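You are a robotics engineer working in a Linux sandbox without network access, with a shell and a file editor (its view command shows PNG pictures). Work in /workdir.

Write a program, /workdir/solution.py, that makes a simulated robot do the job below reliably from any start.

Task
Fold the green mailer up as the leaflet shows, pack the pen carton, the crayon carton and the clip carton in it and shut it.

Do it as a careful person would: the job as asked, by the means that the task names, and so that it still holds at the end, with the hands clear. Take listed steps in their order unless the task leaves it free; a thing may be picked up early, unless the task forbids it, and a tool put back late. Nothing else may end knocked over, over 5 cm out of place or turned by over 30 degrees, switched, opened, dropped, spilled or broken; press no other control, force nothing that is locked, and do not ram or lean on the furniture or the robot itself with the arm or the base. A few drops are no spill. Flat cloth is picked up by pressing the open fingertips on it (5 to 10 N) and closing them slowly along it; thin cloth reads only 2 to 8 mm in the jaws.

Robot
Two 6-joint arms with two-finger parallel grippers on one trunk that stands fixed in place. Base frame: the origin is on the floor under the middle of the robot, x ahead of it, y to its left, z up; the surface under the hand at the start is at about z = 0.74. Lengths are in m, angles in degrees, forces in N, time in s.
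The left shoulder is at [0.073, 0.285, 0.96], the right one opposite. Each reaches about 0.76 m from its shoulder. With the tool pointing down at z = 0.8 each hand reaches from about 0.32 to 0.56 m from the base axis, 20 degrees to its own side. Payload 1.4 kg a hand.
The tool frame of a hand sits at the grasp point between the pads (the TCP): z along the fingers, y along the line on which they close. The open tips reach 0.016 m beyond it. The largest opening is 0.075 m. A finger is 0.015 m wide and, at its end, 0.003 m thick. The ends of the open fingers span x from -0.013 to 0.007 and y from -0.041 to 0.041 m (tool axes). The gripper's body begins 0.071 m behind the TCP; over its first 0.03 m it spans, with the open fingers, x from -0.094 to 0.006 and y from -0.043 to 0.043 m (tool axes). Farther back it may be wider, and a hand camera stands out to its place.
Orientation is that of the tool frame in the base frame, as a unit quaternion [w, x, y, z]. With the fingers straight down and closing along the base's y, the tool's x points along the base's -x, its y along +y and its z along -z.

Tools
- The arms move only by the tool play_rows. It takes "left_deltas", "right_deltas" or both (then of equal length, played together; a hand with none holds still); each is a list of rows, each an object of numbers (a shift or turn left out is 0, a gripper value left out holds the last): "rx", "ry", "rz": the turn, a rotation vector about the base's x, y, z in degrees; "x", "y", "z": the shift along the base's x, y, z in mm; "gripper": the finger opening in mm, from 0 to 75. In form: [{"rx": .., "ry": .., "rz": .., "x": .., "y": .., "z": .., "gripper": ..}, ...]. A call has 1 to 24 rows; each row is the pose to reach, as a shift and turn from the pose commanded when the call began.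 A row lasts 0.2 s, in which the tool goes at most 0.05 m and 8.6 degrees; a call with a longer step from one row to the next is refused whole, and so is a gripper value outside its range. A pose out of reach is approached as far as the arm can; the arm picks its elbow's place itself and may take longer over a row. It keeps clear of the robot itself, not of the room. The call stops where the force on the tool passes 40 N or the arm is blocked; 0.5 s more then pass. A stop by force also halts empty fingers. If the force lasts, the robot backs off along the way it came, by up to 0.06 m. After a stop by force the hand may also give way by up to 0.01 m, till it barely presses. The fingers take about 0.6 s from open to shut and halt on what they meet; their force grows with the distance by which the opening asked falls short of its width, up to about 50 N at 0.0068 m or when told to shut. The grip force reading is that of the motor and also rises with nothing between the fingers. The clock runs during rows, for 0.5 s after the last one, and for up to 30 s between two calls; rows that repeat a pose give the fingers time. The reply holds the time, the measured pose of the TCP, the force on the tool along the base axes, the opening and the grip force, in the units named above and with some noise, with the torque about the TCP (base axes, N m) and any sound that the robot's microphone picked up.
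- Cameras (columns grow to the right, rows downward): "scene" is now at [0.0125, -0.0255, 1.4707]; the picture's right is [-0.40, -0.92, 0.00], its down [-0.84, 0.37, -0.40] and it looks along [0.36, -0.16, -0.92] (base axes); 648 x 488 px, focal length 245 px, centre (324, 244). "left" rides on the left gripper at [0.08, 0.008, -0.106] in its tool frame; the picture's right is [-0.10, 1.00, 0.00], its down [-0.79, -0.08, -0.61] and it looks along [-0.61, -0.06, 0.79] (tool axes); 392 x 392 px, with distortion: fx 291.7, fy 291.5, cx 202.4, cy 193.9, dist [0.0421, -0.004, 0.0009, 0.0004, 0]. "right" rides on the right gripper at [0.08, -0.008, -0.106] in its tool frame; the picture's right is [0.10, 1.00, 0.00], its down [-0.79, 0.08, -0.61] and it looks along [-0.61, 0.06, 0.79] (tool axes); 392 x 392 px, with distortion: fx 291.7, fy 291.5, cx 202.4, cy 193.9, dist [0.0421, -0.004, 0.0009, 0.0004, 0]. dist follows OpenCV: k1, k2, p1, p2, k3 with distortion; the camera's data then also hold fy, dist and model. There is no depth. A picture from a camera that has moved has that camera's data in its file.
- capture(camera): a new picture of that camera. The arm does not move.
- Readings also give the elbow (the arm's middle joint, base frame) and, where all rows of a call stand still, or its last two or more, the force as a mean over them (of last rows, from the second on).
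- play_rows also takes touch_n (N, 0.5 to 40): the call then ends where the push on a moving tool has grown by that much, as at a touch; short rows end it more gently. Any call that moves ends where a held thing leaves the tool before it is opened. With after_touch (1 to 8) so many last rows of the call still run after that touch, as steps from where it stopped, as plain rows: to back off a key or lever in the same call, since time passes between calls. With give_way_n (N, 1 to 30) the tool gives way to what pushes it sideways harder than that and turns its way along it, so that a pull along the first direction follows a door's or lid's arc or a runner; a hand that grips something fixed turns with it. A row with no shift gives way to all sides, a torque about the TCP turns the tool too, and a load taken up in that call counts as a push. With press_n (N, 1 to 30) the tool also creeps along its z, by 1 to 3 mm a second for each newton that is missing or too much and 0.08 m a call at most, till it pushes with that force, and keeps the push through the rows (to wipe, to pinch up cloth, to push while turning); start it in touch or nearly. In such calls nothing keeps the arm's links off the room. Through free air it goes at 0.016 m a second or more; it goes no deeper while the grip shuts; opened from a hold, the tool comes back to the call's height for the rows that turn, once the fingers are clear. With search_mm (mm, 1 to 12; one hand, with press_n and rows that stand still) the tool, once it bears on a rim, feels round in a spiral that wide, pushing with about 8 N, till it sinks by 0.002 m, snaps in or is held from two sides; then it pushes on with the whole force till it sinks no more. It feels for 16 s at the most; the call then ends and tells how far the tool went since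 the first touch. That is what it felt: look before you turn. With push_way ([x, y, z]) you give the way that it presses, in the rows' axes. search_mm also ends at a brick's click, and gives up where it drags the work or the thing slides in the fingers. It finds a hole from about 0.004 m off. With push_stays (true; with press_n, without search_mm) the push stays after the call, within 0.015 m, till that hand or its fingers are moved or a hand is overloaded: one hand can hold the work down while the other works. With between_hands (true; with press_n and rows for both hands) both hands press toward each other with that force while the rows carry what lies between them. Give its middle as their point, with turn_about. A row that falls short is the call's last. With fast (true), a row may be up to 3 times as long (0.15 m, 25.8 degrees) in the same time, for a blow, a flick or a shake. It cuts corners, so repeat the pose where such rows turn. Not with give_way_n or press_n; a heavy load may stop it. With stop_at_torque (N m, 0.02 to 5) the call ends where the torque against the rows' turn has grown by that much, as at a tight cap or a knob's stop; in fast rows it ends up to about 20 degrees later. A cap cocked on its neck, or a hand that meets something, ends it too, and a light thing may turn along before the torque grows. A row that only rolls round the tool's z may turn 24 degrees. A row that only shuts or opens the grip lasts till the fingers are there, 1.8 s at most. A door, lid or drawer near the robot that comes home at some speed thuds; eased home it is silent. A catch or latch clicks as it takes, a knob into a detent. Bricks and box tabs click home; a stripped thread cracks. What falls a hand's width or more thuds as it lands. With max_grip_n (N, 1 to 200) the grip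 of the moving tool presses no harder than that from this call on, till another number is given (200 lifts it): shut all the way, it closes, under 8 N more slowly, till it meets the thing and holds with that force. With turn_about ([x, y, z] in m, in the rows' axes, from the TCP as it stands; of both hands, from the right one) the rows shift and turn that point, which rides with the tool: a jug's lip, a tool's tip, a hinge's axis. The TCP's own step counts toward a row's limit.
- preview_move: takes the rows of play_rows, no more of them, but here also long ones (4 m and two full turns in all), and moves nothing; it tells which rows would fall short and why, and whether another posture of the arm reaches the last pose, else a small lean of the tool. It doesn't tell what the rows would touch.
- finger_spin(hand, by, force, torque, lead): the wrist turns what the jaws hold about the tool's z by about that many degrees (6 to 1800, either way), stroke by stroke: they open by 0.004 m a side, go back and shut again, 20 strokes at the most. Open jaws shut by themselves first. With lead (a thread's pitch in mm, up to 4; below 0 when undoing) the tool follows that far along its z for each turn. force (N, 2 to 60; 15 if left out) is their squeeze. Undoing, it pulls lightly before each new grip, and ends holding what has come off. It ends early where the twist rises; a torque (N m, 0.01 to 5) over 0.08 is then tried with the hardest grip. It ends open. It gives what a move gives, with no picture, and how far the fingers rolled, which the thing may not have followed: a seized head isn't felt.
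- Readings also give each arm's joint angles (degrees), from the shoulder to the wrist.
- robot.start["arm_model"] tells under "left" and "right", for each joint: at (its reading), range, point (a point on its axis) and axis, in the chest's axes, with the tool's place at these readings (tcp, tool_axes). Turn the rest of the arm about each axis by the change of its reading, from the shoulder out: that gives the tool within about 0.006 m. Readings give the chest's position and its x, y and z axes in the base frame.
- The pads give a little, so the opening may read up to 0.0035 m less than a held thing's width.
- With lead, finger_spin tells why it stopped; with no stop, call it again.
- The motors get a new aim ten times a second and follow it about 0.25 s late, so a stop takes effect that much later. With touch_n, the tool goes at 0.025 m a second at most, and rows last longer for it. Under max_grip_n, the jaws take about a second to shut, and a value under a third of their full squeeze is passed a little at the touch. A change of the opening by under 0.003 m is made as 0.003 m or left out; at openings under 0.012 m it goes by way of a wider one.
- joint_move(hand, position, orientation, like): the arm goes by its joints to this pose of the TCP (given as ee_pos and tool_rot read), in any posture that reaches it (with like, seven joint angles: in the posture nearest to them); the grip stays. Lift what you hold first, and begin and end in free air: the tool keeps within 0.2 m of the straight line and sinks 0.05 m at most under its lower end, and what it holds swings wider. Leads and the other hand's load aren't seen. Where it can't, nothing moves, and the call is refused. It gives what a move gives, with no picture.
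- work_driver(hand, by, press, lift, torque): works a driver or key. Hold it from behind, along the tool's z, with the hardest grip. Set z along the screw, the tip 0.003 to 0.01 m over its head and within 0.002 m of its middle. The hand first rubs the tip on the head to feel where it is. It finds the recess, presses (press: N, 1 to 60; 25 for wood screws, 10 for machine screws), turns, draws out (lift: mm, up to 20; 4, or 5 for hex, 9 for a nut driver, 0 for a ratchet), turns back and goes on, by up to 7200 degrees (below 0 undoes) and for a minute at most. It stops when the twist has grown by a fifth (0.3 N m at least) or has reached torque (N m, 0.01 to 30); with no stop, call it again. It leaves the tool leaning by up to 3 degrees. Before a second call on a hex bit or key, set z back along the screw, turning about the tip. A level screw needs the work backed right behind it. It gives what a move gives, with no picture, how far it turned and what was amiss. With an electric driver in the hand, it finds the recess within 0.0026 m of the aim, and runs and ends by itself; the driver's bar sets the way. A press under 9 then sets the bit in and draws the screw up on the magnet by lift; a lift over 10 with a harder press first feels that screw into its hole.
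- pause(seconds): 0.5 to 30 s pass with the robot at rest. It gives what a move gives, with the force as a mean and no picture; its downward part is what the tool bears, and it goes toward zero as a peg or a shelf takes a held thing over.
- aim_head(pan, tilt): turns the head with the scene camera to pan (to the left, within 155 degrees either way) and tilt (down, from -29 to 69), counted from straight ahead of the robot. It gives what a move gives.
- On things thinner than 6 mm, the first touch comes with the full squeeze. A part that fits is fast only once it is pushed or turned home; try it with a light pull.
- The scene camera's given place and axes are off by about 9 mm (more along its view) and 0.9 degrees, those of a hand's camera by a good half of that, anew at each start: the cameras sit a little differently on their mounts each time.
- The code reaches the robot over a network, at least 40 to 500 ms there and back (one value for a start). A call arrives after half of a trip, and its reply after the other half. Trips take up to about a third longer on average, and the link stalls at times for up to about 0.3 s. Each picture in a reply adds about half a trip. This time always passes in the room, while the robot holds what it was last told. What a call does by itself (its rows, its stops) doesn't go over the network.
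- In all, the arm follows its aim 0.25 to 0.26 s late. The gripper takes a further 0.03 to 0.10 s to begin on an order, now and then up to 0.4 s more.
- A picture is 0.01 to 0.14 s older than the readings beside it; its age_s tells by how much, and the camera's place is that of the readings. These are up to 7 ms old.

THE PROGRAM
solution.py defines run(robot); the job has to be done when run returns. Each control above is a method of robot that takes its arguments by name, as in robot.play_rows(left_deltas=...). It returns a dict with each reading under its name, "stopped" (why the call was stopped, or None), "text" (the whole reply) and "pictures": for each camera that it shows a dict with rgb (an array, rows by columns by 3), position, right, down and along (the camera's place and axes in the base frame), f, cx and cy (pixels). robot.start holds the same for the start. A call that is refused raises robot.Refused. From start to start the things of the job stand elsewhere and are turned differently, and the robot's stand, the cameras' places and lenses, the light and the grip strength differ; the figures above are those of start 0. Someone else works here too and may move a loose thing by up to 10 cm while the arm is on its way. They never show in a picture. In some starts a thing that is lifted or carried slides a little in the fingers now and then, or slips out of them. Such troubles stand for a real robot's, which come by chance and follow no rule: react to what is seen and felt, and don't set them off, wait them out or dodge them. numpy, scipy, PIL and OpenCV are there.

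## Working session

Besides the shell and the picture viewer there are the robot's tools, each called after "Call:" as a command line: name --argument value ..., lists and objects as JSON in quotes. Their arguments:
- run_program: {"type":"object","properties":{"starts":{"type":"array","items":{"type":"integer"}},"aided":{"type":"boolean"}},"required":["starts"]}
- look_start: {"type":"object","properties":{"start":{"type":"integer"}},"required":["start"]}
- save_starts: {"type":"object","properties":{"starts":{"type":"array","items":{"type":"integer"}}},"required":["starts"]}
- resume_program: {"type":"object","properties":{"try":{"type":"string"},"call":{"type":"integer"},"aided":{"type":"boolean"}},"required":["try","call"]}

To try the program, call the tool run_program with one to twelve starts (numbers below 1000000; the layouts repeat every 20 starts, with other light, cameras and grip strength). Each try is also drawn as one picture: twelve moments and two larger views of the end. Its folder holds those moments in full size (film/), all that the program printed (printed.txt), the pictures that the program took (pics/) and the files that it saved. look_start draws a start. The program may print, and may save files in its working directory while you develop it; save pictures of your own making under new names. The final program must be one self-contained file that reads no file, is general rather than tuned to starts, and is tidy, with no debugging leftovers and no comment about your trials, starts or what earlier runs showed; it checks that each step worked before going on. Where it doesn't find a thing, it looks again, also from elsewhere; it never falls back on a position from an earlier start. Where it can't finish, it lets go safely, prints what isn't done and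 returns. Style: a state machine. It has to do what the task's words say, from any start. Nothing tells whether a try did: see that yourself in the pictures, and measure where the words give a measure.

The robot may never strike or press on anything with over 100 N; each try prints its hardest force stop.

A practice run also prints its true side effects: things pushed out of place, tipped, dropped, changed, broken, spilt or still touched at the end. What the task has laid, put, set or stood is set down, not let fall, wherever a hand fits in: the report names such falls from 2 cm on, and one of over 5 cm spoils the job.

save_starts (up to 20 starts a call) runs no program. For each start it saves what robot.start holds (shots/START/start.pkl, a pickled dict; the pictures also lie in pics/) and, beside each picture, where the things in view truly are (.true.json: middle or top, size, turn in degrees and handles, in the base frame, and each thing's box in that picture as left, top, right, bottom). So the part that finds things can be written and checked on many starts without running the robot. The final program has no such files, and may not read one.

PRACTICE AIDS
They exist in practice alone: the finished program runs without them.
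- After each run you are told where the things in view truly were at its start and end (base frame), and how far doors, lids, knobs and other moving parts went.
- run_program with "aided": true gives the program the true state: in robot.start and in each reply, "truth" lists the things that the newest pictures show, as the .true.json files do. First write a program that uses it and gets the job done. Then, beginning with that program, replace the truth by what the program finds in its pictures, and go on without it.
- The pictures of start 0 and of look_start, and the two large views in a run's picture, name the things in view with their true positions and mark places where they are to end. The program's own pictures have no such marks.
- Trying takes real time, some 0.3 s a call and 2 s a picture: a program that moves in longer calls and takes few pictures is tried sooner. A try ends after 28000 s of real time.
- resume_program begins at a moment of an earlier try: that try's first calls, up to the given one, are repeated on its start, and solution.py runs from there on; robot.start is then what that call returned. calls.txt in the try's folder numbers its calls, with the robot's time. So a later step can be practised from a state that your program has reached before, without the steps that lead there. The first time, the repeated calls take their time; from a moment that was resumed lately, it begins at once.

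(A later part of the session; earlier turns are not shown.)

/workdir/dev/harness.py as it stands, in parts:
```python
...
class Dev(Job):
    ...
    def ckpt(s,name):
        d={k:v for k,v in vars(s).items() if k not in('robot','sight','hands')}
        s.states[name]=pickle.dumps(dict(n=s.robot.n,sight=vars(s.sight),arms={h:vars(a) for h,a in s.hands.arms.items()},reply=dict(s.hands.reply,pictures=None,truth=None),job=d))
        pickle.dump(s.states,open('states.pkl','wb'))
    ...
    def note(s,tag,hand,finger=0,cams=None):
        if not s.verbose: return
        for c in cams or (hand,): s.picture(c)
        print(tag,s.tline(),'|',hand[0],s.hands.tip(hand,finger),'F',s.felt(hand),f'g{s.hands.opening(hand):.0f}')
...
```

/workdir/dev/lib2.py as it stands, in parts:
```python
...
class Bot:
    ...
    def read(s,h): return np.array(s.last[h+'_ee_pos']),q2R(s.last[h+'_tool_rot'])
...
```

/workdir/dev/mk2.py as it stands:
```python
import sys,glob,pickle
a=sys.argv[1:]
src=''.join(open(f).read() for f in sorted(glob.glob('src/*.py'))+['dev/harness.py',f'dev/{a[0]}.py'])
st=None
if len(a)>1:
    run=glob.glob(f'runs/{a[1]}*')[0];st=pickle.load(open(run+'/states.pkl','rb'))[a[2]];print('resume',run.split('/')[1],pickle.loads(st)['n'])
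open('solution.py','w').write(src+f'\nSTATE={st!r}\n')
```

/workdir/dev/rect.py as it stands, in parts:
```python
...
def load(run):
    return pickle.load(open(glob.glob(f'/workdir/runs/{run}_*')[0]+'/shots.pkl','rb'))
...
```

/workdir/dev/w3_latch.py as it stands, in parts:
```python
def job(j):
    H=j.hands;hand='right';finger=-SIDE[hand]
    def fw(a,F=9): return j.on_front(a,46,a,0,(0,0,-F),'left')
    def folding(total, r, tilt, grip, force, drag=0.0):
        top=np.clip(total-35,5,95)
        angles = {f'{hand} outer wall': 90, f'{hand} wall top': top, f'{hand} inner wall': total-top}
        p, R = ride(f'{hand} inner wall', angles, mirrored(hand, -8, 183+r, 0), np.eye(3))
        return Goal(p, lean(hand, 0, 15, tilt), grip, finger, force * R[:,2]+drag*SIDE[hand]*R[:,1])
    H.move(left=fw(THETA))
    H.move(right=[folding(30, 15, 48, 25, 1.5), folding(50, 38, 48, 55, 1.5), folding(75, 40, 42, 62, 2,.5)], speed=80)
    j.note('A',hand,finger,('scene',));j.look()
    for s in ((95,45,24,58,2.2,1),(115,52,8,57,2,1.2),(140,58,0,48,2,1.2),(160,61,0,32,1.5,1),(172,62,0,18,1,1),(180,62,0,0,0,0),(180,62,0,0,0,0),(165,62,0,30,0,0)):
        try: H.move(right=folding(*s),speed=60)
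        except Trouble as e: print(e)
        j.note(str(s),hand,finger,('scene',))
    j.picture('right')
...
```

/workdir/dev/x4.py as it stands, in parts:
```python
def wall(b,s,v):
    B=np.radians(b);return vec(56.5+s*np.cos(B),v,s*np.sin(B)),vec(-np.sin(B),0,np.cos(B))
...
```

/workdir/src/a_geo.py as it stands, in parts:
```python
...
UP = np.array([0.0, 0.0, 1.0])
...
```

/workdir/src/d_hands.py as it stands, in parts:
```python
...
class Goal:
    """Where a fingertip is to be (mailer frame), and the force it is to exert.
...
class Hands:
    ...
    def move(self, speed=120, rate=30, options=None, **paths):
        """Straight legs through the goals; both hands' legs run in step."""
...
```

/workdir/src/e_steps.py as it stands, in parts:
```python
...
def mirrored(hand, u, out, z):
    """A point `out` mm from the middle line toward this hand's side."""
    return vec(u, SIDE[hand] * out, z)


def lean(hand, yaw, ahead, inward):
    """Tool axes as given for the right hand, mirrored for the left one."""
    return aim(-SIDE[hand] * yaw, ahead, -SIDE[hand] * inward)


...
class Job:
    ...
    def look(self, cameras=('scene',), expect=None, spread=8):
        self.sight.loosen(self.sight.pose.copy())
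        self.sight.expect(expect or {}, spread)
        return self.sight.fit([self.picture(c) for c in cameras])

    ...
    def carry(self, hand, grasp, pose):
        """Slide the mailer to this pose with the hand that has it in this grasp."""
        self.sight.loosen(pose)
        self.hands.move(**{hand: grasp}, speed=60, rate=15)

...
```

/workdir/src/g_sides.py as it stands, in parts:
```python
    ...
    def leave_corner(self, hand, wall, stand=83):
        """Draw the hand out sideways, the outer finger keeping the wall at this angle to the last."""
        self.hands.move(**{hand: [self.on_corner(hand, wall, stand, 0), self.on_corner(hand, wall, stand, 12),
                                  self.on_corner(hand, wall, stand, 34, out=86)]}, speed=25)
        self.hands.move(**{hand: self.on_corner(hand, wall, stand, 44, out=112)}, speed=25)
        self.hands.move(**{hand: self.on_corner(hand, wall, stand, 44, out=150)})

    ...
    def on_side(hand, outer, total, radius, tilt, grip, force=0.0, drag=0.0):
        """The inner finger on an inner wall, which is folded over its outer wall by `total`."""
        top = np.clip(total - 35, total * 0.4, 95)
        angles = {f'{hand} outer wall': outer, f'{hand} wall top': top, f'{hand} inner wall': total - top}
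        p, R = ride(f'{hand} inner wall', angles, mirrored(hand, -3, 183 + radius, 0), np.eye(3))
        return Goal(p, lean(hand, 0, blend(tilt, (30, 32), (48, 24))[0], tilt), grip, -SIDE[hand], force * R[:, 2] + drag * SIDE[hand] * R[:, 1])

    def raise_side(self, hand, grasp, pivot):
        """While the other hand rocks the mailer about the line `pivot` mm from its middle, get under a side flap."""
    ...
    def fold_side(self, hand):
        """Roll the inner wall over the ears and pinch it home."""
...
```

```bash
cd /workdir && cat > dev/tab.py <<'E'
import pickle,sys,glob,numpy as np
for r in sys.argv[1:]:
    S=pickle.load(open(glob.glob(f'runs/{r}_*')[0]+'/shots.pkl','rb'))
    for s in S:
        T={t['name'].replace('green mailer ',''):t for t in s['truth'] or []}
        for side in('right','left'):
            try: o,t,i=[T[f'{side} {n}']['now'] for n in('outer wall','wall top','inner wall')]
            except KeyError: continue
            if t+i<150: continue
            a=np.radians(np.cumsum([o,t,i]));L=np.array([73,6.7,71.9])
            print(r,s['n'],side[0],o,t,i,'tab v %.2f z %.2f'%(103.4+L@np.cos(a),1.5+L@np.sin(a)),{k[:12]:v['now'] for k,v in T.items() if ('ear' in k and side in k) or k in('front wall','back wall')},'g%.1f'%s['grip'][side])
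E
python3 dev/tab.py 066 068 069 079 080; python3 - <<'E'
import json,glob
f=sorted(glob.glob('/workdir/shots/8/pics/*scene.true.json'))[0]
for t in json.load(open(f)):
    if 'inner' in t['name'] or 'outer' in t['name'] or 'top' in t['name'] or t['name']=='green mailer': print(t)
E
```

```text
066 178 r 89.9 68.5 89.7 tab v 70.48 z 10.25 {'right front ': 89.5, 'front wall': 91.1, 'right back e': 0.6, 'back wall': 0.0} g25.9
066 180 r 89.0 67.9 91.2 tab v 71.69 z 10.41 {'right front ': 89.3, 'front wall': 80.4, 'right back e': 0.6, 'back wall': -0.7} g25.9
066 184 r 90.0 65.7 114.3 tab v 97.29 z 5.36 {'right front ': 89.6, 'front wall': 81.0, 'right back e': 0.6, 'back wall': -0.7} g8.5
066 185 r 90.0 65.7 114.3 tab v 97.29 z 5.36 {'right front ': 89.6, 'front wall': 81.0, 'right back e': 0.6, 'back wall': -0.7} g8.5
066 187 r 90.0 65.3 114.6 tab v 97.19 z 5.40 {'right front ': 89.6, 'front wall': 81.1, 'right back e': 0.6, 'back wall': -0.7} g8.5
066 189 r 89.4 56.8 105.2 tab v 75.66 z 10.08 {'right front ': 89.4, 'front wall': 79.7, 'right back e': 0.6, 'back wall': -1.2} g26.3
066 191 r 89.1 56.2 104.9 tab v 74.68 z 10.66 {'right front ': 89.3, 'front wall': 82.6, 'right back e': 0.6, 'back wall': -0.0} g26.6
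066 195 r 90.2 62.0 117.7 tab v 97.09 z 5.72 {'right front ': 89.8, 'front wall': 82.6, 'right back e': 0.6, 'back wall': -0.1} g8.1
066 196 r 90.2 62.0 117.8 tab v 97.22 z 5.72 {'right front ': 89.8, 'front wall': 82.6, 'right back e': 0.6, 'back wall': -0.1} g8.1
066 198 r 90.2 61.7 118.1 tab v 97.23 z 5.76 {'right front ': 89.8, 'front wall': 82.6, 'right back e': 0.6, 'back wall': -0.0} g8.1
066 200 r 89.1 57.7 104.1 tab v 75.41 z 10.22 {'right front ': 89.3, 'front wall': 82.6, 'right back e': 0.6, 'back wall': -0.0} g26.3
066 202 r 88.9 56.2 105.3 tab v 75.19 z 10.59 {'right front ': 89.4, 'front wall': 86.4, 'right back e': 0.6, 'back wall': -0.0} g26.3
066 206 r 90.3 60.1 119.6 tab v 97.19 z 5.91 {'right front ': 89.9, 'front wall': 86.5, 'right back e': 0.6, 'back wall': -0.2} g8.1
066 207 r 90.3 60.0 119.6 tab v 97.07 z 5.92 {'right front ': 89.9, 'front wall': 86.5, 'right back e': 0.6, 'back wall': -0.1} g8.1
066 209 r 90.3 59.9 119.8 tab v 97.20 z 5.93 {'right front ': 89.9, 'front wall': 86.5, 'right back e': 0.6, 'back wall': -0.2} g8.1
066 211 r 88.8 56.1 103.9 tab v 73.45 z 11.30 {'right front ': 89.4, 'front wall': 86.5, 'right back e': 0.6, 'back wall': -0.0} g26.3
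066 213 r 88.9 54.7 105.2 tab v 73.41 z 11.43 {'right front ': 89.5, 'front wall': 91.2, 'right back e': 0.6, 'back wall': -0.0} g26.3
066 217 r 90.4 58.8 120.8 tab v 97.14 z 6.03 {'right front ': 89.9, 'front wall': 91.2, 'right back e': 0.6, 'back wall': -0.0} g8.5
066 218 r 90.4 58.8 120.8 tab v 97.14 z 6.03 {'right front ': 89.9, 'front wall': 91.2, 'right back e': 0.6, 'back wall': -0.0} g8.5
066 220 r 90.4 58.7 120.9 tab v 97.14 z 6.04 {'right front ': 89.9, 'front wall': 91.2, 'right back e': 0.6, 'back wall': -0.0} g8.5
066 222 r 88.9 55.6 104.9 tab v 74.05 z 11.07 {'right front ': 89.5, 'front wall': 91.2, 'right back e': 0.6, 'back wall': -0.0} g26.3
068 182 r 89.2 97.9 63.2 tab v 73.53 z 5.97 {'right front ': 89.5, 'front wall': 90.8, 'right back e': 0.6, 'back wall': -0.0} g32.6
068 184 r 89.7 80.5 98.9 tab v 96.05 z 3.75 {'right front ': 89.5, 'front wall': 90.6, 'right back e': 0.6, 'back wall': -0.0} g17.8
068 186 r 90.2 80.9 99.5 tab v 97.28 z 3.64 {'right front ': 89.7, 'front wall': 90.6, 'right back e': 0.6, 'back wall': -0.0} g8.5
068 188 r 90.2 80.9 99.5 tab v 97.28 z 3.64 {'right front ': 89.7, 'front wall': 90.6, 'right back e': 0.6, 'back wall': -0.0} g8.5
068 190 r 89.7 81.0 98.3 tab v 95.92 z 3.69 {'right front ': 89.5, 'front wall': 90.5, 'right back e': 0.6, 'back wall': -0.0} g28.5
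068 191 r 89.7 81.0 98.3 tab v 95.92 z 3.69 {'right front ': 89.5, 'front wall': 90.5, 'right back e': 0.6, 'back wall': -0.0} g28.5
069 182 r 90.0 65.8 114.2 tab v 97.29 z 5.35 {'right front ': 89.9, 'front wall': 80.5, 'right back e': 0.6, 'back wall': -0.0} g8.5
069 188 r 90.3 65.6 114.4 tab v 97.28 z 5.34 {'right front ': 89.9, 'front wall': 81.8, 'right back e': 0.6, 'back wall': -0.0} g8.5
069 194 r 90.3 65.4 114.6 tab v 97.29 z 5.36 {'right front ': 89.8, 'front wall': 84.0, 'right back e': 0.6, 'back wall': -0.0} g8.5
069 200 r 90.3 66.0 114.0 tab v 97.26 z 5.29 {'right front ': 89.8, 'front wall': 85.7, 'right back e': 0.6, 'back wall': 0.0} g8.5
069 206 r 90.3 64.5 115.4 tab v 97.21 z 5.45 {'right front ': 89.8, 'front wall': 87.7, 'right back e': 0.6, 'back wall': 0.0} g8.5
069 210 r 89.1 59.1 104.4 tab v 77.35 z 9.41 {'right front ': 89.4, 'front wall': 83.6, 'right back e': 0.6, 'back wall': 0.0} g28.9
079 269 r 90.3 99.0 61.6 tab v 72.88 z 5.47 {'right front ': 93.2, 'right back e': 93.2, 'front wall': 89.4, 'back wall': 89.4} g31.4
079 271 r 89.8 74.4 97.3 tab v 86.58 z 5.21 {'right front ': 91.4, 'right back e': 91.4, 'back wall': 89.4, 'front wall': 89.4} g18.5
079 273 r 90.3 69.1 111.0 tab v 97.25 z 4.96 {'right front ': 89.8, 'right back e': 89.8, 'back wall': 89.4, 'front wall': 89.4} g8.9
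079 274 r 90.3 69.1 111.0 tab v 97.25 z 4.96 {'right front ': 89.8, 'right back e': 89.8, 'back wall': 89.4, 'front wall': 89.4} g8.9
079 275 r 90.3 69.1 111.0 tab v 97.25 z 4.96 {'right front ': 89.8, 'back wall': 89.4, 'front wall': 89.4} g8.9
080 277 r 90.0 69.2 109.8 tab v 95.88 z 4.99 {'right front ': 89.8, 'back wall': 89.4} g14.1
080 279 r 89.9 69.3 109.6 tab v 95.76 z 4.99 {'right front ': 89.8, 'back wall': 89.4} g14.1
080 281 r 90.0 69.1 109.8 tab v 95.76 z 5.00 {'right front ': 89.8, 'back wall': 89.5} g14.1
080 283 r 90.0 69.2 109.8 tab v 95.88 z 4.99 {'right front ': 89.8, 'back wall': 89.5} g14.1
080 285 r 90.1 69.1 109.8 tab v 95.75 z 4.99 {'right front ': 89.8, 'back wall': 89.6} g14.1
080 287 r 90.2 69.4 109.5 tab v 95.74 z 4.94 {'right front ': 89.8, 'back wall': 89.6} g14.1
080 288 r 90.2 69.4 109.5 tab v 95.74 z 4.94 {'right front ': 89.8, 'back wall': 89.6} g14.1
080 290 r 90.3 68.8 111.2 tab v 97.14 z 4.99 {'right front ': 89.8, 'back wall': 89.6} g8.5Traceback (most recent call last):
  File "<stdin>", line 4, in <module>
TypeError: string indices must be integers, not 'str'
```

```bash
cd /workdir && cat > dev/w8.py <<'E'
def job(j):
    j.verbose=True;H=j.hands
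    for s in ((180,60,0,22,2,0),(180,62,0,22,3,2),(180,63,0,22,5,4),(180,63,0,22,7,6),(165,60,0,36,0,0)):
        H.move(right=[j.on_side('right',90,*s)]*2,speed=25);j.note(str(s),'right',1,('scene',))
E
python3 dev/mk2.py w8 079 right
```

```text
resume 079_start8 275
```

Call:
resume_program --try "079_start8" --call 275 --aided true

```text
start 8: the program ran to its end; ended at 388 s after 10 calls; force stops 0; side effects: pen mailer back is still touched; pen mailer left back ear is still touched; picture: runs/081_start8/film.png
truly, at the start (base frame, m): green mailer middle [0.373, -0.047, 0.741], turned -86.0 degrees; pen carton middle [0.566, 0.187, 0.748], turned -64.0 degrees; green mailer inside top [0.377, -0.047, 0.743], turned -86.0 degrees; crayon carton middle [0.404, 0.281, 0.748], turned -97.0 degrees; clip carton middle [0.422, -0.38, 0.749], turned -116.0 degrees; green mailer right front ear middle [0.291, -0.179, 0.741], turned to -0.0 degrees (shut 90.0, open 0.0); green mailer front wall middle [0.28, -0.054, 0.741], turned to 0.0 degrees (shut 90.0, open 0.0); green mailer right outer wall middle [0.383, -0.187, 0.741], turned to -0.0 degrees (shut 90.0, open 0.0); green mailer right wall top middle [0.386, -0.226, 0.741], turned to 0.0 degrees (shut 90.0, open 0.0); green mailer right inner wall middle [0.389, -0.265, 0.741], turned to 0.0 degrees (shut 90.0, open 0.0); green mailer right back ear middle [0.473, -0.165, 0.741], turned to 0.0 degrees (shut 90.0, open 0.0); green mailer back wall middle [0.466, -0.04, 0.741], turned to -0.0 degrees (shut 90.0, open 0.0); green mailer left front ear middle [0.272, 0.071, 0.741], turned to -0.0 degrees (shut 90.0, open 0.0); green mailer left outer wall middle [0.363, 0.093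, 0.741], turned to -0.0 degrees (shut 90.0, open 0.0); green mailer right lid wing middle [0.565, -0.152, 0.741], turned to 0.0 degrees (shut 90.0, open 0.0); green mailer left back ear middle [0.455, 0.085, 0.741], turned to 0.0 degrees (shut 90.0, open 0.0)
truly, at the end (base frame, m): green mailer middle [0.402, -0.06, 0.741], turned -90.0 degrees; pen carton middle [0.574, 0.1, 0.748], turned -52.0 degrees; green mailer inside top [0.406, -0.06, 0.743], turned -90.0 degrees; crayon carton middle [0.403, 0.281, 0.748], turned -96.0 degrees; clip carton middle [0.422, -0.38, 0.749], turned -116.0 degrees; green mailer right outer wall middle [0.402, -0.163, 0.778], turned to 89.9 degrees (shut 90.0, open 0.0); green mailer right inner wall middle [0.402, -0.156, 0.781], turned to 108.6 degrees (shut 90.0, open 0.0); green mailer right front ear middle [0.37, -0.16, 0.777], turned to 89.5 degrees (shut 90.0, open 0.0); green mailer left back ear middle [0.455, 0.015, 0.777], turned to 172.0 degrees (shut 90.0, open 0.0); green mailer right wall top middle [0.402, -0.16, 0.816], turned to 69.6 degrees (shut 90.0, open 0.0); green mailer left lid wing middle [0.473, 0.059, 0.867], turned to 1.4 degrees (shut 90.0, open 0.0); green mailer left front ear middle [0.37, 0.037, 0.777], turned to 96.5 degrees (shut 90.0, open 0.0); green mailer left outer wall middle [0.402, 0.08, 0.742], turned to 0.3 degrees (shut 90.0, open 0.0); green mailer back wall middle [0.459, -0.06, 0.778], turned to 89.4 degrees (shut 90.0, open 0.0); green mailer front wall middle [0.345, -0.06, 0.778], turned to 89.4 degrees (shut 90.0, open 0.0); green mailer left wall top middle [0.402, 0.12, 0.742], turned to 0.3 degrees (shut 90.0, open 0.0)
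truly, parts that move: green mailer right front ear turns from 90 (shut) to 0 (open) degrees: -0 at the start, -0 to 89.8 on the way, 89.5 at the end; green mailer front wall turns from 90 (shut) to 0 (open) degrees: 0 at the start, 0 to 89.4 on the way, 89.4 at the end; green mailer right outer wall turns from 90 (shut) to 0 (open) degrees: -0 at the start, -0 to 90.3 on the way, 89.9 at the end; green mailer right wall top turns from 90 (shut) to 0 (open) degrees: 0 at the start, 0 to 69.6 on the way, 69.6 at the end; green mailer right inner wall turns from 90 (shut) to 0 (open) degrees: 0 at the start, 0 to 111 on the way, 108.6 at the end; green mailer right back ear turns from 90 (shut) to 0 (open) degrees: 0 at the start, 0 to 0 on the way, 0 at the end; green mailer back wall turns from 90 (shut) to 0 (open) degrees: -0 at the start, -0 to 89.5 on the way, 89.4 at the end; green mailer left front ear turns from 90 (shut) to 0 (open) degrees: -0 at the start, -0 to 96.5 on the way, 96.5 at the end
(180, 60, 0, 22, 2, 0) bw=89 fw=89 lbe=172 lfe=96 rfe=90 riw=109 row=90 rwt=69 @402,-59,0 | r [ -1.8 -98.1  13.8] F [ 1.7 -0.9 -3.2] g22
(180, 62, 0, 22, 3, 2) bw=90 fw=89 lbe=172 lfe=96 rfe=90 riw=109 row=90 rwt=70 @402,-59,0 | r [ -1.8 -99.   12.4] F [ 2. -2. -7.] g22
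(180, 63, 0, 22, 5, 4) bw=90 fw=89 lbe=172 lfe=96 rfe=90 riw=109 row=90 rwt=70 @402,-59,0 | r [ -2.  -99.9  11.9] F [  2.5  -4.  -10.2] g22
(180, 63, 0, 22, 7, 6) bw=90 fw=89 lbe=172 lfe=96 rfe=90 riw=109 row=90 rwt=70 @402,-59,0 | r [  -2.5 -101.1   11.7] F [  2.7  -5.9 -11.5] g22
(165, 60, 0, 36, 0, 0) bw=89 fw=89 lbe=172 lfe=96 rfe=90 riw=109 row=90 rwt=70 @402,-60,0 | r [ -3.8 -81.7  15.7] F [-1.6  0.   4.1] g36
```

```bash
cd /workdir && python3 dev/tab.py 081
```

```text
081 277 r 89.9 69.4 108.8 tab v 94.88 z 5.01 {'right front ': 89.7, 'back wall': 89.4, 'front wall': 89.4} g21.8
081 279 r 89.9 69.5 108.7 tab v 94.87 z 5.00 {'right front ': 89.7, 'back wall': 89.5, 'front wall': 89.4} g21.8
081 281 r 89.9 69.5 108.7 tab v 94.87 z 5.00 {'right front ': 89.5, 'back wall': 89.5, 'front wall': 89.4} g21.8
081 283 r 89.9 69.5 108.7 tab v 94.87 z 5.00 {'right front ': 89.5, 'back wall': 89.5, 'front wall': 89.4} g21.8
081 285 r 89.9 69.6 108.6 tab v 94.87 z 4.99 {'right front ': 89.5, 'back wall': 89.4, 'front wall': 89.4} g35.9
```

```bash
cd /workdir && tail -c 300 runs/068*/solution.py | cut -c1-200; grep -n "STATE=" runs/068*/solution.py | cut -c1-60; head -5 runs/068*/calls.txt | cut -c1-150; grep -n "resum\|from" runs/068*/calls.txt | head -3; python3 - <<'E'
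import re,pickle
s=open('/workdir/runs/068_start8/solution.py').read()
st=eval(s.split('STATE=')[-1]);print(pickle.loads(st)['n'])
s=s.replace("(172,62,0,18,1,1),(180,62,0,0,0,0),(180,62,0,0,0,0),(165,62,0,30,0,0)","(162,61,0,30,1.5,1),(164,61,0,28,1.5,1),(166,61,0,26,1.5,1),(168,62,0,24,1.5,1),(170,62,0,22,1.5,1),(172,62,0,20,1.5,1),(174,62,0,20,1.5,1),(176,62,0,20,1.5,1),(178,62,0,20,1.5,1),(180,62,0,20,3,1),(180,62,0,20,4,5),(165,62,0,30,0,0)").replace("j.note(str(s),hand","j.note(str(s[0]),hand")
open('/workdir/solution.py','w').write(s)
E
ls -d runs/066* runs/067* runs/068*
```

```text
0\x00G\x00\x00\x00\x00\x00\x00\x00\x00e]\x94(G\xbf\x1a6\xe2\xeb\x1cC-G\x00\x00\x00\x00\x00\x00\x00\x00G?\xf0\x00\x00\x00\x00\x00\x00ee\x8c\x0ehead pan, tilt\x94]\x94(G\x00\x00\x00\x00\x00\x00\x00\x00G
1211:STATE=b'\x80\x04\x95\xeaY\x00\x00\x00\x00\x00\x00}\x94(
1 1.1 s aim_head
2 4.4 s play_rows
3 4.6 s capture
4 9.8 s play_rows
5 10.0 s capture
170
runs/066_start8
runs/067_start8
runs/068_start8
```

Call:
resume_program --try "068_start8" --call 170 --aided true

```text
start 8: the program ran to its end; ended at 290 s after 37 calls; force stops 0; side effects: pen mailer front is still touched; pen mailer right inner is still touched; picture: runs/082_start8/film.png
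truly, at the start (base frame, m): green mailer middle [0.373, -0.047, 0.741], turned -86.0 degrees; pen carton middle [0.566, 0.187, 0.748], turned -64.0 degrees; green mailer inside top [0.377, -0.047, 0.743], turned -86.0 degrees; crayon carton middle [0.404, 0.281, 0.748], turned -97.0 degrees; clip carton middle [0.422, -0.38, 0.749], turned -116.0 degrees; green mailer right front ear middle [0.291, -0.179, 0.741], turned to -0.0 degrees (shut 90.0, open 0.0); green mailer front wall middle [0.28, -0.054, 0.741], turned to 0.0 degrees (shut 90.0, open 0.0); green mailer right outer wall middle [0.383, -0.187, 0.741], turned to -0.0 degrees (shut 90.0, open 0.0); green mailer right wall top middle [0.386, -0.226, 0.741], turned to 0.0 degrees (shut 90.0, open 0.0); green mailer right inner wall middle [0.389, -0.265, 0.741], turned to 0.0 degrees (shut 90.0, open 0.0); green mailer right back ear middle [0.473, -0.165, 0.741], turned to 0.0 degrees (shut 90.0, open 0.0); green mailer back wall middle [0.466, -0.04, 0.741], turned to -0.0 degrees (shut 90.0, open 0.0); green mailer left front ear middle [0.272, 0.071, 0.741], turned to -0.0 degrees (shut 90.0, open 0.0); green mailer left outer wall middle [0.363, 0.093, 0.741], turned to -0.0 degrees (shut 90.0, open 0.0); green mailer right lid wing middle [0.565, -0.152, 0.741], turned to 0.0 degrees (shut 90.0, open 0.0); green mailer left back ear middle [0.455, 0.085, 0.741], turned to 0.0 degrees (shut 90.0, open 0.0)
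truly, at the end (base frame, m): green mailer middle [0.399, -0.044, 0.742], turned -91.0 degrees; crayon carton middle [0.404, 0.281, 0.748], turned -97.0 degrees; clip carton middle [0.422, -0.38, 0.749], turned -116.0 degrees; green mailer right inner wall middle [0.398, -0.132, 0.782], turned to 84.8 degrees (shut 90.0, open 0.0); green mailer right outer wall middle [0.398, -0.148, 0.778], turned to 88.9 degrees (shut 90.0, open 0.0); green mailer right front ear middle [0.367, -0.144, 0.777], turned to 89.4 degrees (shut 90.0, open 0.0); green mailer right wall top middle [0.398, -0.145, 0.815], turned to 79.0 degrees (shut 90.0, open 0.0); green mailer left front ear middle [0.345, 0.082, 0.777], turned to 0.1 degrees (shut 90.0, open 0.0); green mailer front wall middle [0.343, -0.043, 0.778], turned to 90.2 degrees (shut 90.0, open 0.0); green mailer left outer wall middle [0.402, 0.096, 0.742], turned to 0.4 degrees (shut 90.0, open 0.0); green mailer right back ear middle [0.489, -0.171, 0.742], turned to 0.6 degrees (shut 90.0, open 0.0); green mailer left wall top middle [0.402, 0.135, 0.742], turned to -0.0 degrees (shut 90.0, open 0.0); green mailer back wall middle [0.493, -0.046, 0.742], turned to 0.1 degrees (shut 90.0, open 0.0); green mailer left back ear middle [0.493, 0.079, 0.742], turned to 0.4 degrees (shut 90.0, open 0.0); green mailer left inner wall middle [0.403, 0.175, 0.742], turned to -0.0 degrees (shut 90.0, open 0.0); green mailer right lid wing middle [0.581, -0.165, 0.751], turned to 19.6 degrees (shut 90.0, open 0.0)
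truly, parts that move: green mailer right front ear turns from 90 (shut) to 0 (open) degrees: -0 at the start, -0 to 130.9 on the way, 89.4 at the end; green mailer front wall turns from 90 (shut) to 0 (open) degrees: 0 at the start, 0 to 125.4 on the way, 90.2 at the end; green mailer right outer wall turns from 90 (shut) to 0 (open) degrees: -0 at the start, -0 to 90.4 on the way, 88.9 at the end; green mailer right wall top turns from 90 (shut) to 0 (open) degrees: 0 at the start, 0 to 97.9 on the way, 79 at the end; green mailer right inner wall turns from 90 (shut) to 0 (open) degrees: 0 at the start, 0 to 93 on the way, 84.8 at the end; green mailer right back ear turns from 90 (shut) to 0 (open) degrees: 0 at the start, 0 to 0.6 on the way, 0.6 at the end; green mailer back wall turns from 90 (shut) to 0 (open) degrees: -0 at the start, -0.3 to 8.1 on the way, 0.1 at the end; green mailer left front ear turns from 90 (shut) to 0 (open) degrees: -0 at the start, -0 to 0.1 on the way, 0.1 at the end
A fw=91 rfe=90 riw=32 row=90 rwt=47 @399,-41,0 | r [ -8.6 -64.1  87. ] F [ 1.   3.5 -4.2] g61
  look fw=91 rfe=90 riw=32 row=90 rwt=47 @399,-41,0 | est [391.8 -29.6   1.6] 0.82 rlw~19
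95 fw=91 rfe=90 riw=31 row=90 rwt=66 @399,-41,0 | r [ -8.8 -53.3  74.8] F [ 0.   0.6 -2.2] g58
115 fw=91 rfe=90 riw=30 row=90 rwt=90 @399,-41,0 | r [ -9.4 -50.   52.4] F [-0.2 -0.  -2.3] g58
140 fw=91 rfe=90 riw=47 row=89 rwt=98 @399,-41,0 | r [ -8.6 -60.3  28.7] F [ 0.2 -0.8 -2.9] g48
160 fw=91 rfe=90 riw=64 row=89 rwt=98 @399,-41,0 | r [ -7.6 -76.1  16.1] F [ 0.2 -0.9 -4.1] g33
162 fw=91 rfe=90 riw=65 row=89 rwt=98 @399,-41,-1 | r [ -7.5 -76.4  15.5] F [ 0.2 -1.3 -3.8] g30
164 fw=91 rfe=90 riw=67 row=89 rwt=96 @399,-41,-1 | r [ -7.6 -77.3  15.2] F [ 0.4 -1.5 -4.1] g28
  !! 187 {'stopped in row 1 (right hand)': 'the held thing left the tool; the commanded pose is now the measured one'}
a move was broken off: stopped in row 1 (right hand): the held thing left the tool; the commanded pose is now the measured one
166 fw=91 rfe=90 riw=76 row=89 rwt=89 @399,-41,-1 | r [ -7.6 -77.9  15.7] F [0. 0. 0.] g26
168 fw=91 rfe=90 riw=80 row=89 rwt=87 @399,-41,-1 | r [ -7.2 -80.8  15.3] F [ 0.7 -1.8 -4.4] g24
170 fw=91 rfe=90 riw=83 row=90 rwt=84 @399,-41,-1 | r [ -7.2 -81.8  15.1] F [ 0.9 -1.8 -4.7] g23
172 fw=91 rfe=90 riw=89 row=90 rwt=79 @399,-41,-1 | r [ -7.3 -83.   15.3] F [ 1.1 -1.9 -5.2] g22
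174 fw=91 rfe=90 riw=90 row=89 rwt=79 @399,-41,-1 | r [ -7.1 -84.8  15.5] F [ 0.8 -2.2 -3.6] g20
176 fw=91 rfe=90 riw=90 row=89 rwt=79 @399,-41,-1 | r [ -7.1 -85.   15.4] F [ 0.7 -2.4 -2.6] g20
  !! 199 {'stopped in row 1 (right hand)': 'the held thing left the tool; the commanded pose is now the measured one'}
a move was broken off: stopped in row 1 (right hand): the held thing left the tool; the commanded pose is now the measured one
178 fw=91 rfe=90 riw=91 row=89 rwt=79 @399,-41,-1 | r [ -7.4 -83.9  15.9] F [0. 0. 0.] g20
180 fw=90 rfe=90 riw=93 row=89 rwt=78 @399,-43,-1 | r [ -6.3 -88.5  14.9] F [ 0.4 -4.3 -4.2] g20
180 fw=90 rfe=90 riw=93 row=89 rwt=78 @400,-44,-1 | r [ -8.  -90.   13.1] F [ 0.2 -5.4 -6.8] g20
165 fw=90 rfe=89 riw=85 row=89 rwt=79 @399,-44,-1 | r [ -6.7 -78.6  15. ] F [ 0.1 -0.  -1.2] g31
```

```bash
cd /workdir && python3 dev/tab.py 082 | cut -c1-50
```

```text
082 182 r 89.3 97.9 64.1 tab v 74.59 z 5.55 {'righ
082 184 r 89.3 97.7 64.6 tab v 74.95 z 5.45 {'righ
082 186 r 89.3 96.0 66.9 tab v 75.64 z 5.42 {'righ
082 188 r 89.2 89.1 76.2 tab v 78.51 z 5.41 {'righ
082 190 r 89.3 86.6 79.6 tab v 79.61 z 5.36 {'righ
082 192 r 89.7 83.7 83.2 tab v 80.46 z 5.33 {'righ
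082 194 r 90.1 79.3 89.0 tab v 82.23 z 5.30 {'righ
082 196 r 89.2 79.4 90.1 tab v 83.76 z 5.31 {'righ
082 198 r 89.2 79.3 90.3 tab v 83.89 z 5.30 {'righ
082 200 r 89.3 78.8 91.0 tab v 84.14 z 5.27 {'righ
082 202 r 89.3 77.7 92.7 tab v 84.91 z 5.26 {'righ
082 204 r 89.3 77.5 93.0 tab v 85.04 z 5.26 {'righ
082 206 r 88.9 79.0 84.8 tab v 76.87 z 7.24 {'righ
082 207 r 88.9 79.0 84.8 tab v 76.87 z 7.24 {'righ
```

```bash
cd /workdir && cat > dev/w8.py <<'E'
def job(j):
    j.verbose=True;H=j.hands
    def g(u,z,ah,grip,F): return Goal((u,-100,z),lean('right',0,ah,0),grip,0,(0,0,-F))
    for n in (12,6,4):
        H.move(right=[g(-4,15,32,0,6)]*6,speed=25,options=dict(max_grip_n=n));j.note(f'grip {n} '+str(H.reply['right_grasp_force']),'right',0,('scene',))
    H.move(right=[g(-4,24,32,0,0),g(14,26,40,0,0)],speed=30);j.note('tilted','right',0,('scene',))
    for z,F in ((18,2),(14,6),(10,15)):
        H.move(right=[g(14,z,40,0,F)]*2,speed=25);j.note(f'{z} {F}','right',0,('scene',))
    H.move(right=[g(14,22,40,40,0)]*2,speed=25);j.note('open','right',0,('scene',))
E
python3 dev/mk2.py w8 079 right
```

```text
resume 079_start8 275
```

Call:
resume_program --try "079_start8" --call 275 --aided true

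```text
start 8: the program ran to its end; ended at 396 s after 16 calls; force stops 0; side effects: pen mailer back is still touched; pen mailer left back ear is still touched; picture: runs/083_start8/film.png
truly, at the start (base frame, m): green mailer middle [0.373, -0.047, 0.741], turned -86.0 degrees; pen carton middle [0.566, 0.187, 0.748], turned -64.0 degrees; green mailer inside top [0.377, -0.047, 0.743], turned -86.0 degrees; crayon carton middle [0.404, 0.281, 0.748], turned -97.0 degrees; clip carton middle [0.422, -0.38, 0.749], turned -116.0 degrees; green mailer right front ear middle [0.291, -0.179, 0.741], turned to -0.0 degrees (shut 90.0, open 0.0); green mailer front wall middle [0.28, -0.054, 0.741], turned to 0.0 degrees (shut 90.0, open 0.0); green mailer right outer wall middle [0.383, -0.187, 0.741], turned to -0.0 degrees (shut 90.0, open 0.0); green mailer right wall top middle [0.386, -0.226, 0.741], turned to 0.0 degrees (shut 90.0, open 0.0); green mailer right inner wall middle [0.389, -0.265, 0.741], turned to 0.0 degrees (shut 90.0, open 0.0); green mailer right back ear middle [0.473, -0.165, 0.741], turned to 0.0 degrees (shut 90.0, open 0.0); green mailer back wall middle [0.466, -0.04, 0.741], turned to -0.0 degrees (shut 90.0, open 0.0); green mailer left front ear middle [0.272, 0.071, 0.741], turned to -0.0 degrees (shut 90.0, open 0.0); green mailer left outer wall middle [0.363, 0.093, 0.741], turned to -0.0 degrees (shut 90.0, open 0.0); green mailer right lid wing middle [0.565, -0.152, 0.741], turned to 0.0 degrees (shut 90.0, open 0.0); green mailer left back ear middle [0.455, 0.085, 0.741], turned to 0.0 degrees (shut 90.0, open 0.0)
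truly, at the end (base frame, m): green mailer middle [0.404, -0.06, 0.742], turned -89.0 degrees; pen carton middle [0.574, 0.1, 0.748], turned -52.0 degrees; green mailer inside top [0.408, -0.06, 0.743], turned -89.0 degrees; crayon carton middle [0.403, 0.281, 0.748], turned -96.0 degrees; clip carton middle [0.422, -0.38, 0.749], turned -116.0 degrees; green mailer right outer wall middle [0.405, -0.163, 0.778], turned to 89.6 degrees (shut 90.0, open 0.0); green mailer right front ear middle [0.373, -0.16, 0.777], turned to 89.5 degrees (shut 90.0, open 0.0); green mailer left back ear middle [0.456, 0.016, 0.777], turned to 172.0 degrees (shut 90.0, open 0.0); green mailer right wall top middle [0.405, -0.16, 0.815], turned to 88.4 degrees (shut 90.0, open 0.0); green mailer left lid wing middle [0.473, 0.06, 0.867], turned to 1.4 degrees (shut 90.0, open 0.0); green mailer left front ear middle [0.37, 0.037, 0.777], turned to 96.5 degrees (shut 90.0, open 0.0); green mailer left outer wall middle [0.402, 0.08, 0.742], turned to 0.2 degrees (shut 90.0, open 0.0); green mailer back wall middle [0.46, -0.059, 0.778], turned to 89.6 degrees (shut 90.0, open 0.0); green mailer front wall middle [0.346, -0.06, 0.778], turned to 88.9 degrees (shut 90.0, open 0.0); green mailer left wall top middle [0.401, 0.12, 0.742], turned to 0.3 degrees (shut 90.0, open 0.0); green mailer lid middle [0.475, -0.059, 0.868], turned to -14.9 degrees (shut 90.0, open 0.0)
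truly, parts that move: green mailer right front ear turns from 90 (shut) to 0 (open) degrees: -0 at the start, -0 to 90 on the way, 89.5 at the end; green mailer front wall turns from 90 (shut) to 0 (open) degrees: 0 at the start, 0 to 89.4 on the way, 88.9 at the end; green mailer right outer wall turns from 90 (shut) to 0 (open) degrees: -0 at the start, -0 to 90.3 on the way, 89.6 at the end; green mailer right wall top turns from 90 (shut) to 0 (open) degrees: 0 at the start, 0 to 88.4 on the way, 88.4 at the end; green mailer right inner wall turns from 90 (shut) to 0 (open) degrees: 0 at the start, 0 to 111 on the way, 91 at the end; green mailer right back ear turns from 90 (shut) to 0 (open) degrees: 0 at the start, 0 to 0 on the way, 0 at the end; green mailer back wall turns from 90 (shut) to 0 (open) degrees: -0 at the start, -0 to 89.6 on the way, 89.6 at the end; green mailer left front ear turns from 90 (shut) to 0 (open) degrees: -0 at the start, -0 to 96.5 on the way, 96.5 at the end
grip 12 13.8 bw=89 fw=89 lbe=172 lfe=96 rfe=90 riw=110 row=90 rwt=70 @403,-55,-1 | r [  -4.2 -100.6   14.7] F [ 0.1  0.2 -5.9] g9
grip 6 6.3 bw=89 fw=89 lbe=172 lfe=96 rfe=90 riw=109 row=90 rwt=71 @403,-55,-1 | r [  -4.2 -100.7   14.7] F [ 0.1  0.2 -5.8] g9
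grip 4 6.9 bw=90 fw=89 lbe=172 lfe=96 rfe=90 riw=109 row=90 rwt=71 @403,-55,-1 | r [  -4.2 -100.8   14.6] F [-0.2  0.1 -5.2] g9
  !! 282 {'heard': 'click, click'}
tilted bw=90 fw=89 lbe=172 lfe=96 rfe=90 riw=100 row=90 rwt=80 @402,-58,0 | r [  -1.6 -101.9   15.7] F [ 2.7 -0.7  0.9] g9
18 2 bw=90 fw=89 lbe=172 lfe=96 rfe=90 riw=100 row=90 rwt=80 @402,-58,0 | r [  -1.5 -102.5   14.7] F [ 6.1 -0.  -7.9] g9
14 6 bw=90 fw=89 lbe=172 lfe=96 rfe=90 riw=100 row=90 rwt=81 @402,-58,0 | r [  -2.3 -102.8   14.1] F [  8.5   0.4 -16.2] g9
10 15 bw=90 fw=89 lbe=172 lfe=96 rfe=90 riw=96 row=90 rwt=84 @402,-58,0 | r [  -1.7 -103.8   13.6] F [ 10.    0.7 -20.6] g9
open bw=90 fw=89 lbe=172 lfe=96 rfe=90 riw=91 row=90 rwt=88 @404,-60,1 | r [   4.9 -101.1   17.7] F [ 0.6 -0.3  1.4] g40
```

```bash
cd /workdir && python3 dev/tab.py 083 | cut -c1-50
```

```text
083 277 r 90.1 69.9 110.1 tab v 97.10 z 4.89 {'rig
083 279 r 90.0 70.7 109.3 tab v 97.08 z 4.81 {'rig
083 281 r 90.0 71.3 108.8 tab v 97.18 z 4.75 {'rig
083 283 r 90.1 79.8 100.4 tab v 97.05 z 3.78 {'rig
083 285 r 90.3 80.2 100.1 tab v 97.16 z 3.71 {'rig
083 287 r 90.3 80.7 99.6 tab v 97.15 z 3.65 {'righ
083 289 r 90.3 84.0 96.3 tab v 97.10 z 3.27 {'righ
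083 291 r 89.6 88.4 91.0 tab v 95.96 z 2.84 {'righ
```

```bash
cd /workdir
cat >> src/g_sides.py <<'E'

    @staticmethod
    def on_rim(hand, u=-4, z=15, ahead=32, grip=0, down=0.0):
        """The fingers astride of a finished side wall."""
        return Goal(mirrored(hand, u, 100, z), lean(hand, 0, ahead, 0), grip, 0, -down * UP)

    def latch(self, hand):
        """Ease the pinch and work the inner wall down till its tabs click into their slots."""
        self.hands.sounds.clear()
        for _ in range(3):
            self.hands.move(**{hand: [self.on_rim(hand, down=5)] * 4}, options={'max_grip_n': 4})
            self.hands.move(**{hand: [self.on_rim(hand, u, 13, ahead, down=8) for u, ahead in ((8, 38), (-10, 28), (-4, 32))]},
                            speed=40, rate=15)
            self.note('wiggled', hand, 0, ('scene',))
            if 'click' in ' '.join(self.hands.sounds):
                break
        self.hands.move(**{hand: [self.on_rim(hand, 10, 22, 40, 16), self.on_rim(hand, 10, 12, 40, 16, 12)]}, speed=25)
        self.note('seated', hand, 0, ('scene',))
        self.hands.move(**{hand: [self.on_rim(hand, 0, 24, 32, 16)] + [self.on_rim(hand, 0, 24, 32)] * 3}, speed=40, options={'max_grip_n': 200})
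E
cat > dev/w8.py <<'E'
def job(j):
    j.verbose=True;H=j.hands
    j.latch('right');j.look()
    j.leave_corner('left','back',85);j.look();j.ckpt('latched')
    g=j.on_rim('right',0,24,32,0,8)
    j.carry('right',g,(385,-35,0));j.look()
    j.raise_side('left',g,105);j.look();j.ckpt('up2')
    j.fold_side('left');j.ckpt('left');j.latch('left');j.look();j.ckpt('sides')
E
python3 dev/mk2.py w8 079 right
```

```text
resume 079_start8 275
```

Call:
resume_program --try "079_start8" --call 275 --aided true

```text
start 8: the program ran to its end; ended at 436 s after 43 calls; force stops 0; side effects: pen mailer right side is still touched; pen mailer right inner is still touched; pen mailer left side is still touched; pen mailer left inner is still touched; picture: runs/084_start8/film.png
truly, at the start (base frame, m): green mailer middle [0.373, -0.047, 0.741], turned -86.0 degrees; pen carton middle [0.566, 0.187, 0.748], turned -64.0 degrees; green mailer inside top [0.377, -0.047, 0.743], turned -86.0 degrees; crayon carton middle [0.404, 0.281, 0.748], turned -97.0 degrees; clip carton middle [0.422, -0.38, 0.749], turned -116.0 degrees; green mailer right front ear middle [0.291, -0.179, 0.741], turned to -0.0 degrees (shut 90.0, open 0.0); green mailer front wall middle [0.28, -0.054, 0.741], turned to 0.0 degrees (shut 90.0, open 0.0); green mailer right outer wall middle [0.383, -0.187, 0.741], turned to -0.0 degrees (shut 90.0, open 0.0); green mailer right wall top middle [0.386, -0.226, 0.741], turned to 0.0 degrees (shut 90.0, open 0.0); green mailer right inner wall middle [0.389, -0.265, 0.741], turned to 0.0 degrees (shut 90.0, open 0.0); green mailer right back ear middle [0.473, -0.165, 0.741], turned to 0.0 degrees (shut 90.0, open 0.0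); green mailer back wall middle [0.466, -0.04, 0.741], turned to -0.0 degrees (shut 90.0, open 0.0); green mailer left front ear middle [0.272, 0.071, 0.741], turned to -0.0 degrees (shut 90.0, open 0.0); green mailer left outer wall middle [0.363, 0.093, 0.741], turned to -0.0 degrees (shut 90.0, open 0.0); green mailer right lid wing middle [0.565, -0.152, 0.741], turned to 0.0 degrees (shut 90.0, open 0.0); green mailer left back ear middle [0.455, 0.085, 0.741], turned to 0.0 degrees (shut 90.0, open 0.0)
truly, at the end (base frame, m): green mailer middle [0.395, -0.064, 0.741], turned -94.0 degrees; pen carton middle [0.574, 0.1, 0.748], turned -52.0 degrees; green mailer inside top [0.399, -0.064, 0.743], turned -94.0 degrees; crayon carton middle [0.403, 0.281, 0.748], turned -96.0 degrees; clip carton middle [0.422, -0.38, 0.749], turned -116.0 degrees; green mailer right inner wall middle [0.388, -0.16, 0.778], turned to 90.4 degrees (shut 90.0, open 0.0); green mailer right outer wall middle [0.387, -0.167, 0.778], turned to 90.3 degrees (shut 90.0, open 0.0); green mailer left outer wall middle [0.404, 0.039, 0.778], turned to 90.2 degrees (shut 90.0, open 0.0); green mailer left inner wall middle [0.403, 0.032, 0.779], turned to 93.2 degrees (shut 90.0, open 0.0); green mailer left front ear middle [0.372, 0.038, 0.777], turned to 89.7 degrees (shut 90.0, open 0.0); green mailer right front ear middle [0.356, -0.161, 0.777], turned to 89.9 degrees (shut 90.0, open 0.0); green mailer left wall top middle [0.403, 0.035, 0.815], turned to 87.2 degrees (shut 90.0, open 0.0); green mailer right wall top middle [0.388, -0.163, 0.814], turned to 90.1 degrees (shut 90.0, open 0.0); green mailer left back ear middle [0.435, 0.033, 0.777], turned to 89.7 degrees (shut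 90.0, open 0.0); green mailer front wall middle [0.339, -0.06, 0.778], turned to 89.4 degrees (shut 90.0, open 0.0); green mailer right lid wing middle [0.451, -0.187, 0.869], turned to 16.0 degrees (shut 90.0, open 0.0)
truly, parts that move: green mailer right front ear turns from 90 (shut) to 0 (open) degrees: -0 at the start, -0 to 90.6 on the way, 89.9 at the end; green mailer front wall turns from 90 (shut) to 0 (open) degrees: 0 at the start, 0 to 89.4 on the way, 89.4 at the end; green mailer right outer wall turns from 90 (shut) to 0 (open) degrees: -0 at the start, -0 to 90.3 on the way, 90.3 at the end; green mailer right wall top turns from 90 (shut) to 0 (open) degrees: 0 at the start, 0 to 90.9 on the way, 90.1 at the end; green mailer right inner wall turns from 90 (shut) to 0 (open) degrees: 0 at the start, 0 to 111 on the way, 90.4 at the end; green mailer right back ear turns from 90 (shut) to 0 (open) degrees: 0 at the start, 0 to 0 on the way, 0 at the end; green mailer back wall turns from 90 (shut) to 0 (open) degrees: -0 at the start, -0 to 89.6 on the way, 89.3 at the end; green mailer left front ear turns from 90 (shut) to 0 (open) degrees: -0 at the start, -0 to 96.7 on the way, 89.7 at the end
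w=90 fw=89 lbe=172 lfe=96 rfe=91 riw=89 row=90 rwt=91 @401,-57,-1 | r [   4.  -103.5   15.2] F [  5.4   0.7 -13.7] g16
  look bw=90 fw=89 lbe=172 lfe=96 rfe=90 riw=91 row=90 rwt=89 @400,-57,-1 | est [394.3 -44.1   1.1] 0.9 lid~-13 tf~-5 rbe~90 rlw~16
  look fw=89 lbe=104 lfe=96 rfe=90 riw=91 row=90 rwt=89 @403,-58,-2 | est [396.5 -45.4   0.6] 0.88 bw~89 lid~-13 tf~-4 rbe~90 rlw~16
  look fw=89 lbe=104 lfe=96 rfe=90 riw=91 row=90 rwt=90 @395,-55,-3 | est [388.1 -42.8  -1.1] 0.89 bw~90 lid~-13 tf~-4 rbe~90 rlw~16
rocked bw=89 fw=89 lid=-15 rfe=90 riw=92 rlw=16 row=90 rwt=89 @391,-57,-3 tilt3 | l [-11.  269.2  13.4] F [ 0.9 -1.3 -1.3] g0
under bw=89 fw=89 liw=5 low=8 lwt=6 lid=-15 rfe=90 riw=90 rlw=16 row=90 rwt=90 @394,-64,-4 | l [ -0.5 236.3  25.9] F [-0.2 -1.7  0.1] g0
up fw=89 lbe=103 lfe=96 liw=5 low=88 lwt=6 rfe=90 riw=90 row=90 rwt=90 @395,-64,-4 | l [ -2.5 101.7 108.3] F [ 0.9 -2.8 -1.5] g25
  look fw=89 lbe=103 lfe=96 liw=5 low=88 lwt=6 rfe=90 riw=90 row=90 rwt=90 @395,-64,-4 | est [388.4 -52.5  -2.2] 0.72 bw~90 lid~-14 tf~-4 rbe~90 rlw~17
  look fw=89 lbe=103 lfe=97 liw=12 low=90 lwt=69 rfe=90 riw=90 row=90 rwt=90 @395,-64,-4 | est [388.4 -51.8  -2.2] 0.79 bw~91 lid~-15 tf~-4 rbe~90 rlw~16
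95 bw=89 fw=89 lbe=103 lfe=97 liw=10 low=90 lwt=92 rfe=90 riw=90 row=90 rwt=90 @395,-64,-4 | l [-7.1 52.  71.7] F [-0.4  0.7 -0.6] g59
115 bw=89 fw=89 lbe=102 lfe=97 liw=23 low=90 lwt=92 rfe=90 riw=90 row=90 rwt=90 @395,-64,-4 | l [-4.9 43.8 54.9] F [ 0.4  0.7 -2.5] g59
140 bw=89 fw=89 lbe=94 lfe=94 liw=49 low=90 lwt=99 rfe=90 riw=90 row=90 rwt=90 @395,-64,-4 | l [-5.1 61.  27.8] F [-1.   1.4 -0. ] g48
160 bw=89 fw=89 lbe=92 lfe=92 liw=63 low=90 lwt=99 rfe=90 riw=90 row=90 rwt=90 @395,-64,-4 | l [-5.4 74.2 17.3] F [ 2.2  0.4 -5.6] g33
172 bw=89 fw=89 lbe=92 lfe=92 liw=93 low=90 lwt=76 rfe=90 riw=90 row=90 rwt=90 @395,-64,-4 | l [-4.3 83.8 17.4] F [ 3.   0.1 -6. ] g20
180 fw=89 lbe=90 lfe=90 liw=111 low=90 lwt=69 rfe=90 riw=90 rlw=16 row=90 rwt=90 @395,-65,-5 | l [-4.  93.1 17.4] F [ 3.2 -1.6 -6. ] g8
  !! 313 {'heard': 'click, click'}
wiggled fw=89 lbe=90 lfe=90 liw=98 low=90 lwt=82 rfe=90 riw=90 rlw=16 row=90 rwt=90 @395,-64,-5 | l [-5.3 96.7 12.9] F [-0.9  1.2 -3.6] g9
seated fw=89 lbe=91 lfe=91 liw=92 low=90 lwt=87 rfe=90 riw=90 rlw=16 row=90 rwt=90 @395,-64,-5 | l [ 2.6 99.1 15.5] F [ 4.  -0.7 -9.3] g17
  look fw=89 lbe=90 lfe=90 liw=93 low=90 lwt=87 rfe=90 riw=90 rlw=16 row=90 rwt=90 @395,-64,-4 | est [389.3 -51.6  -2.4] 0.94 bw~91 lid~-15 tf~-3 llw~2 rbe~90
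```

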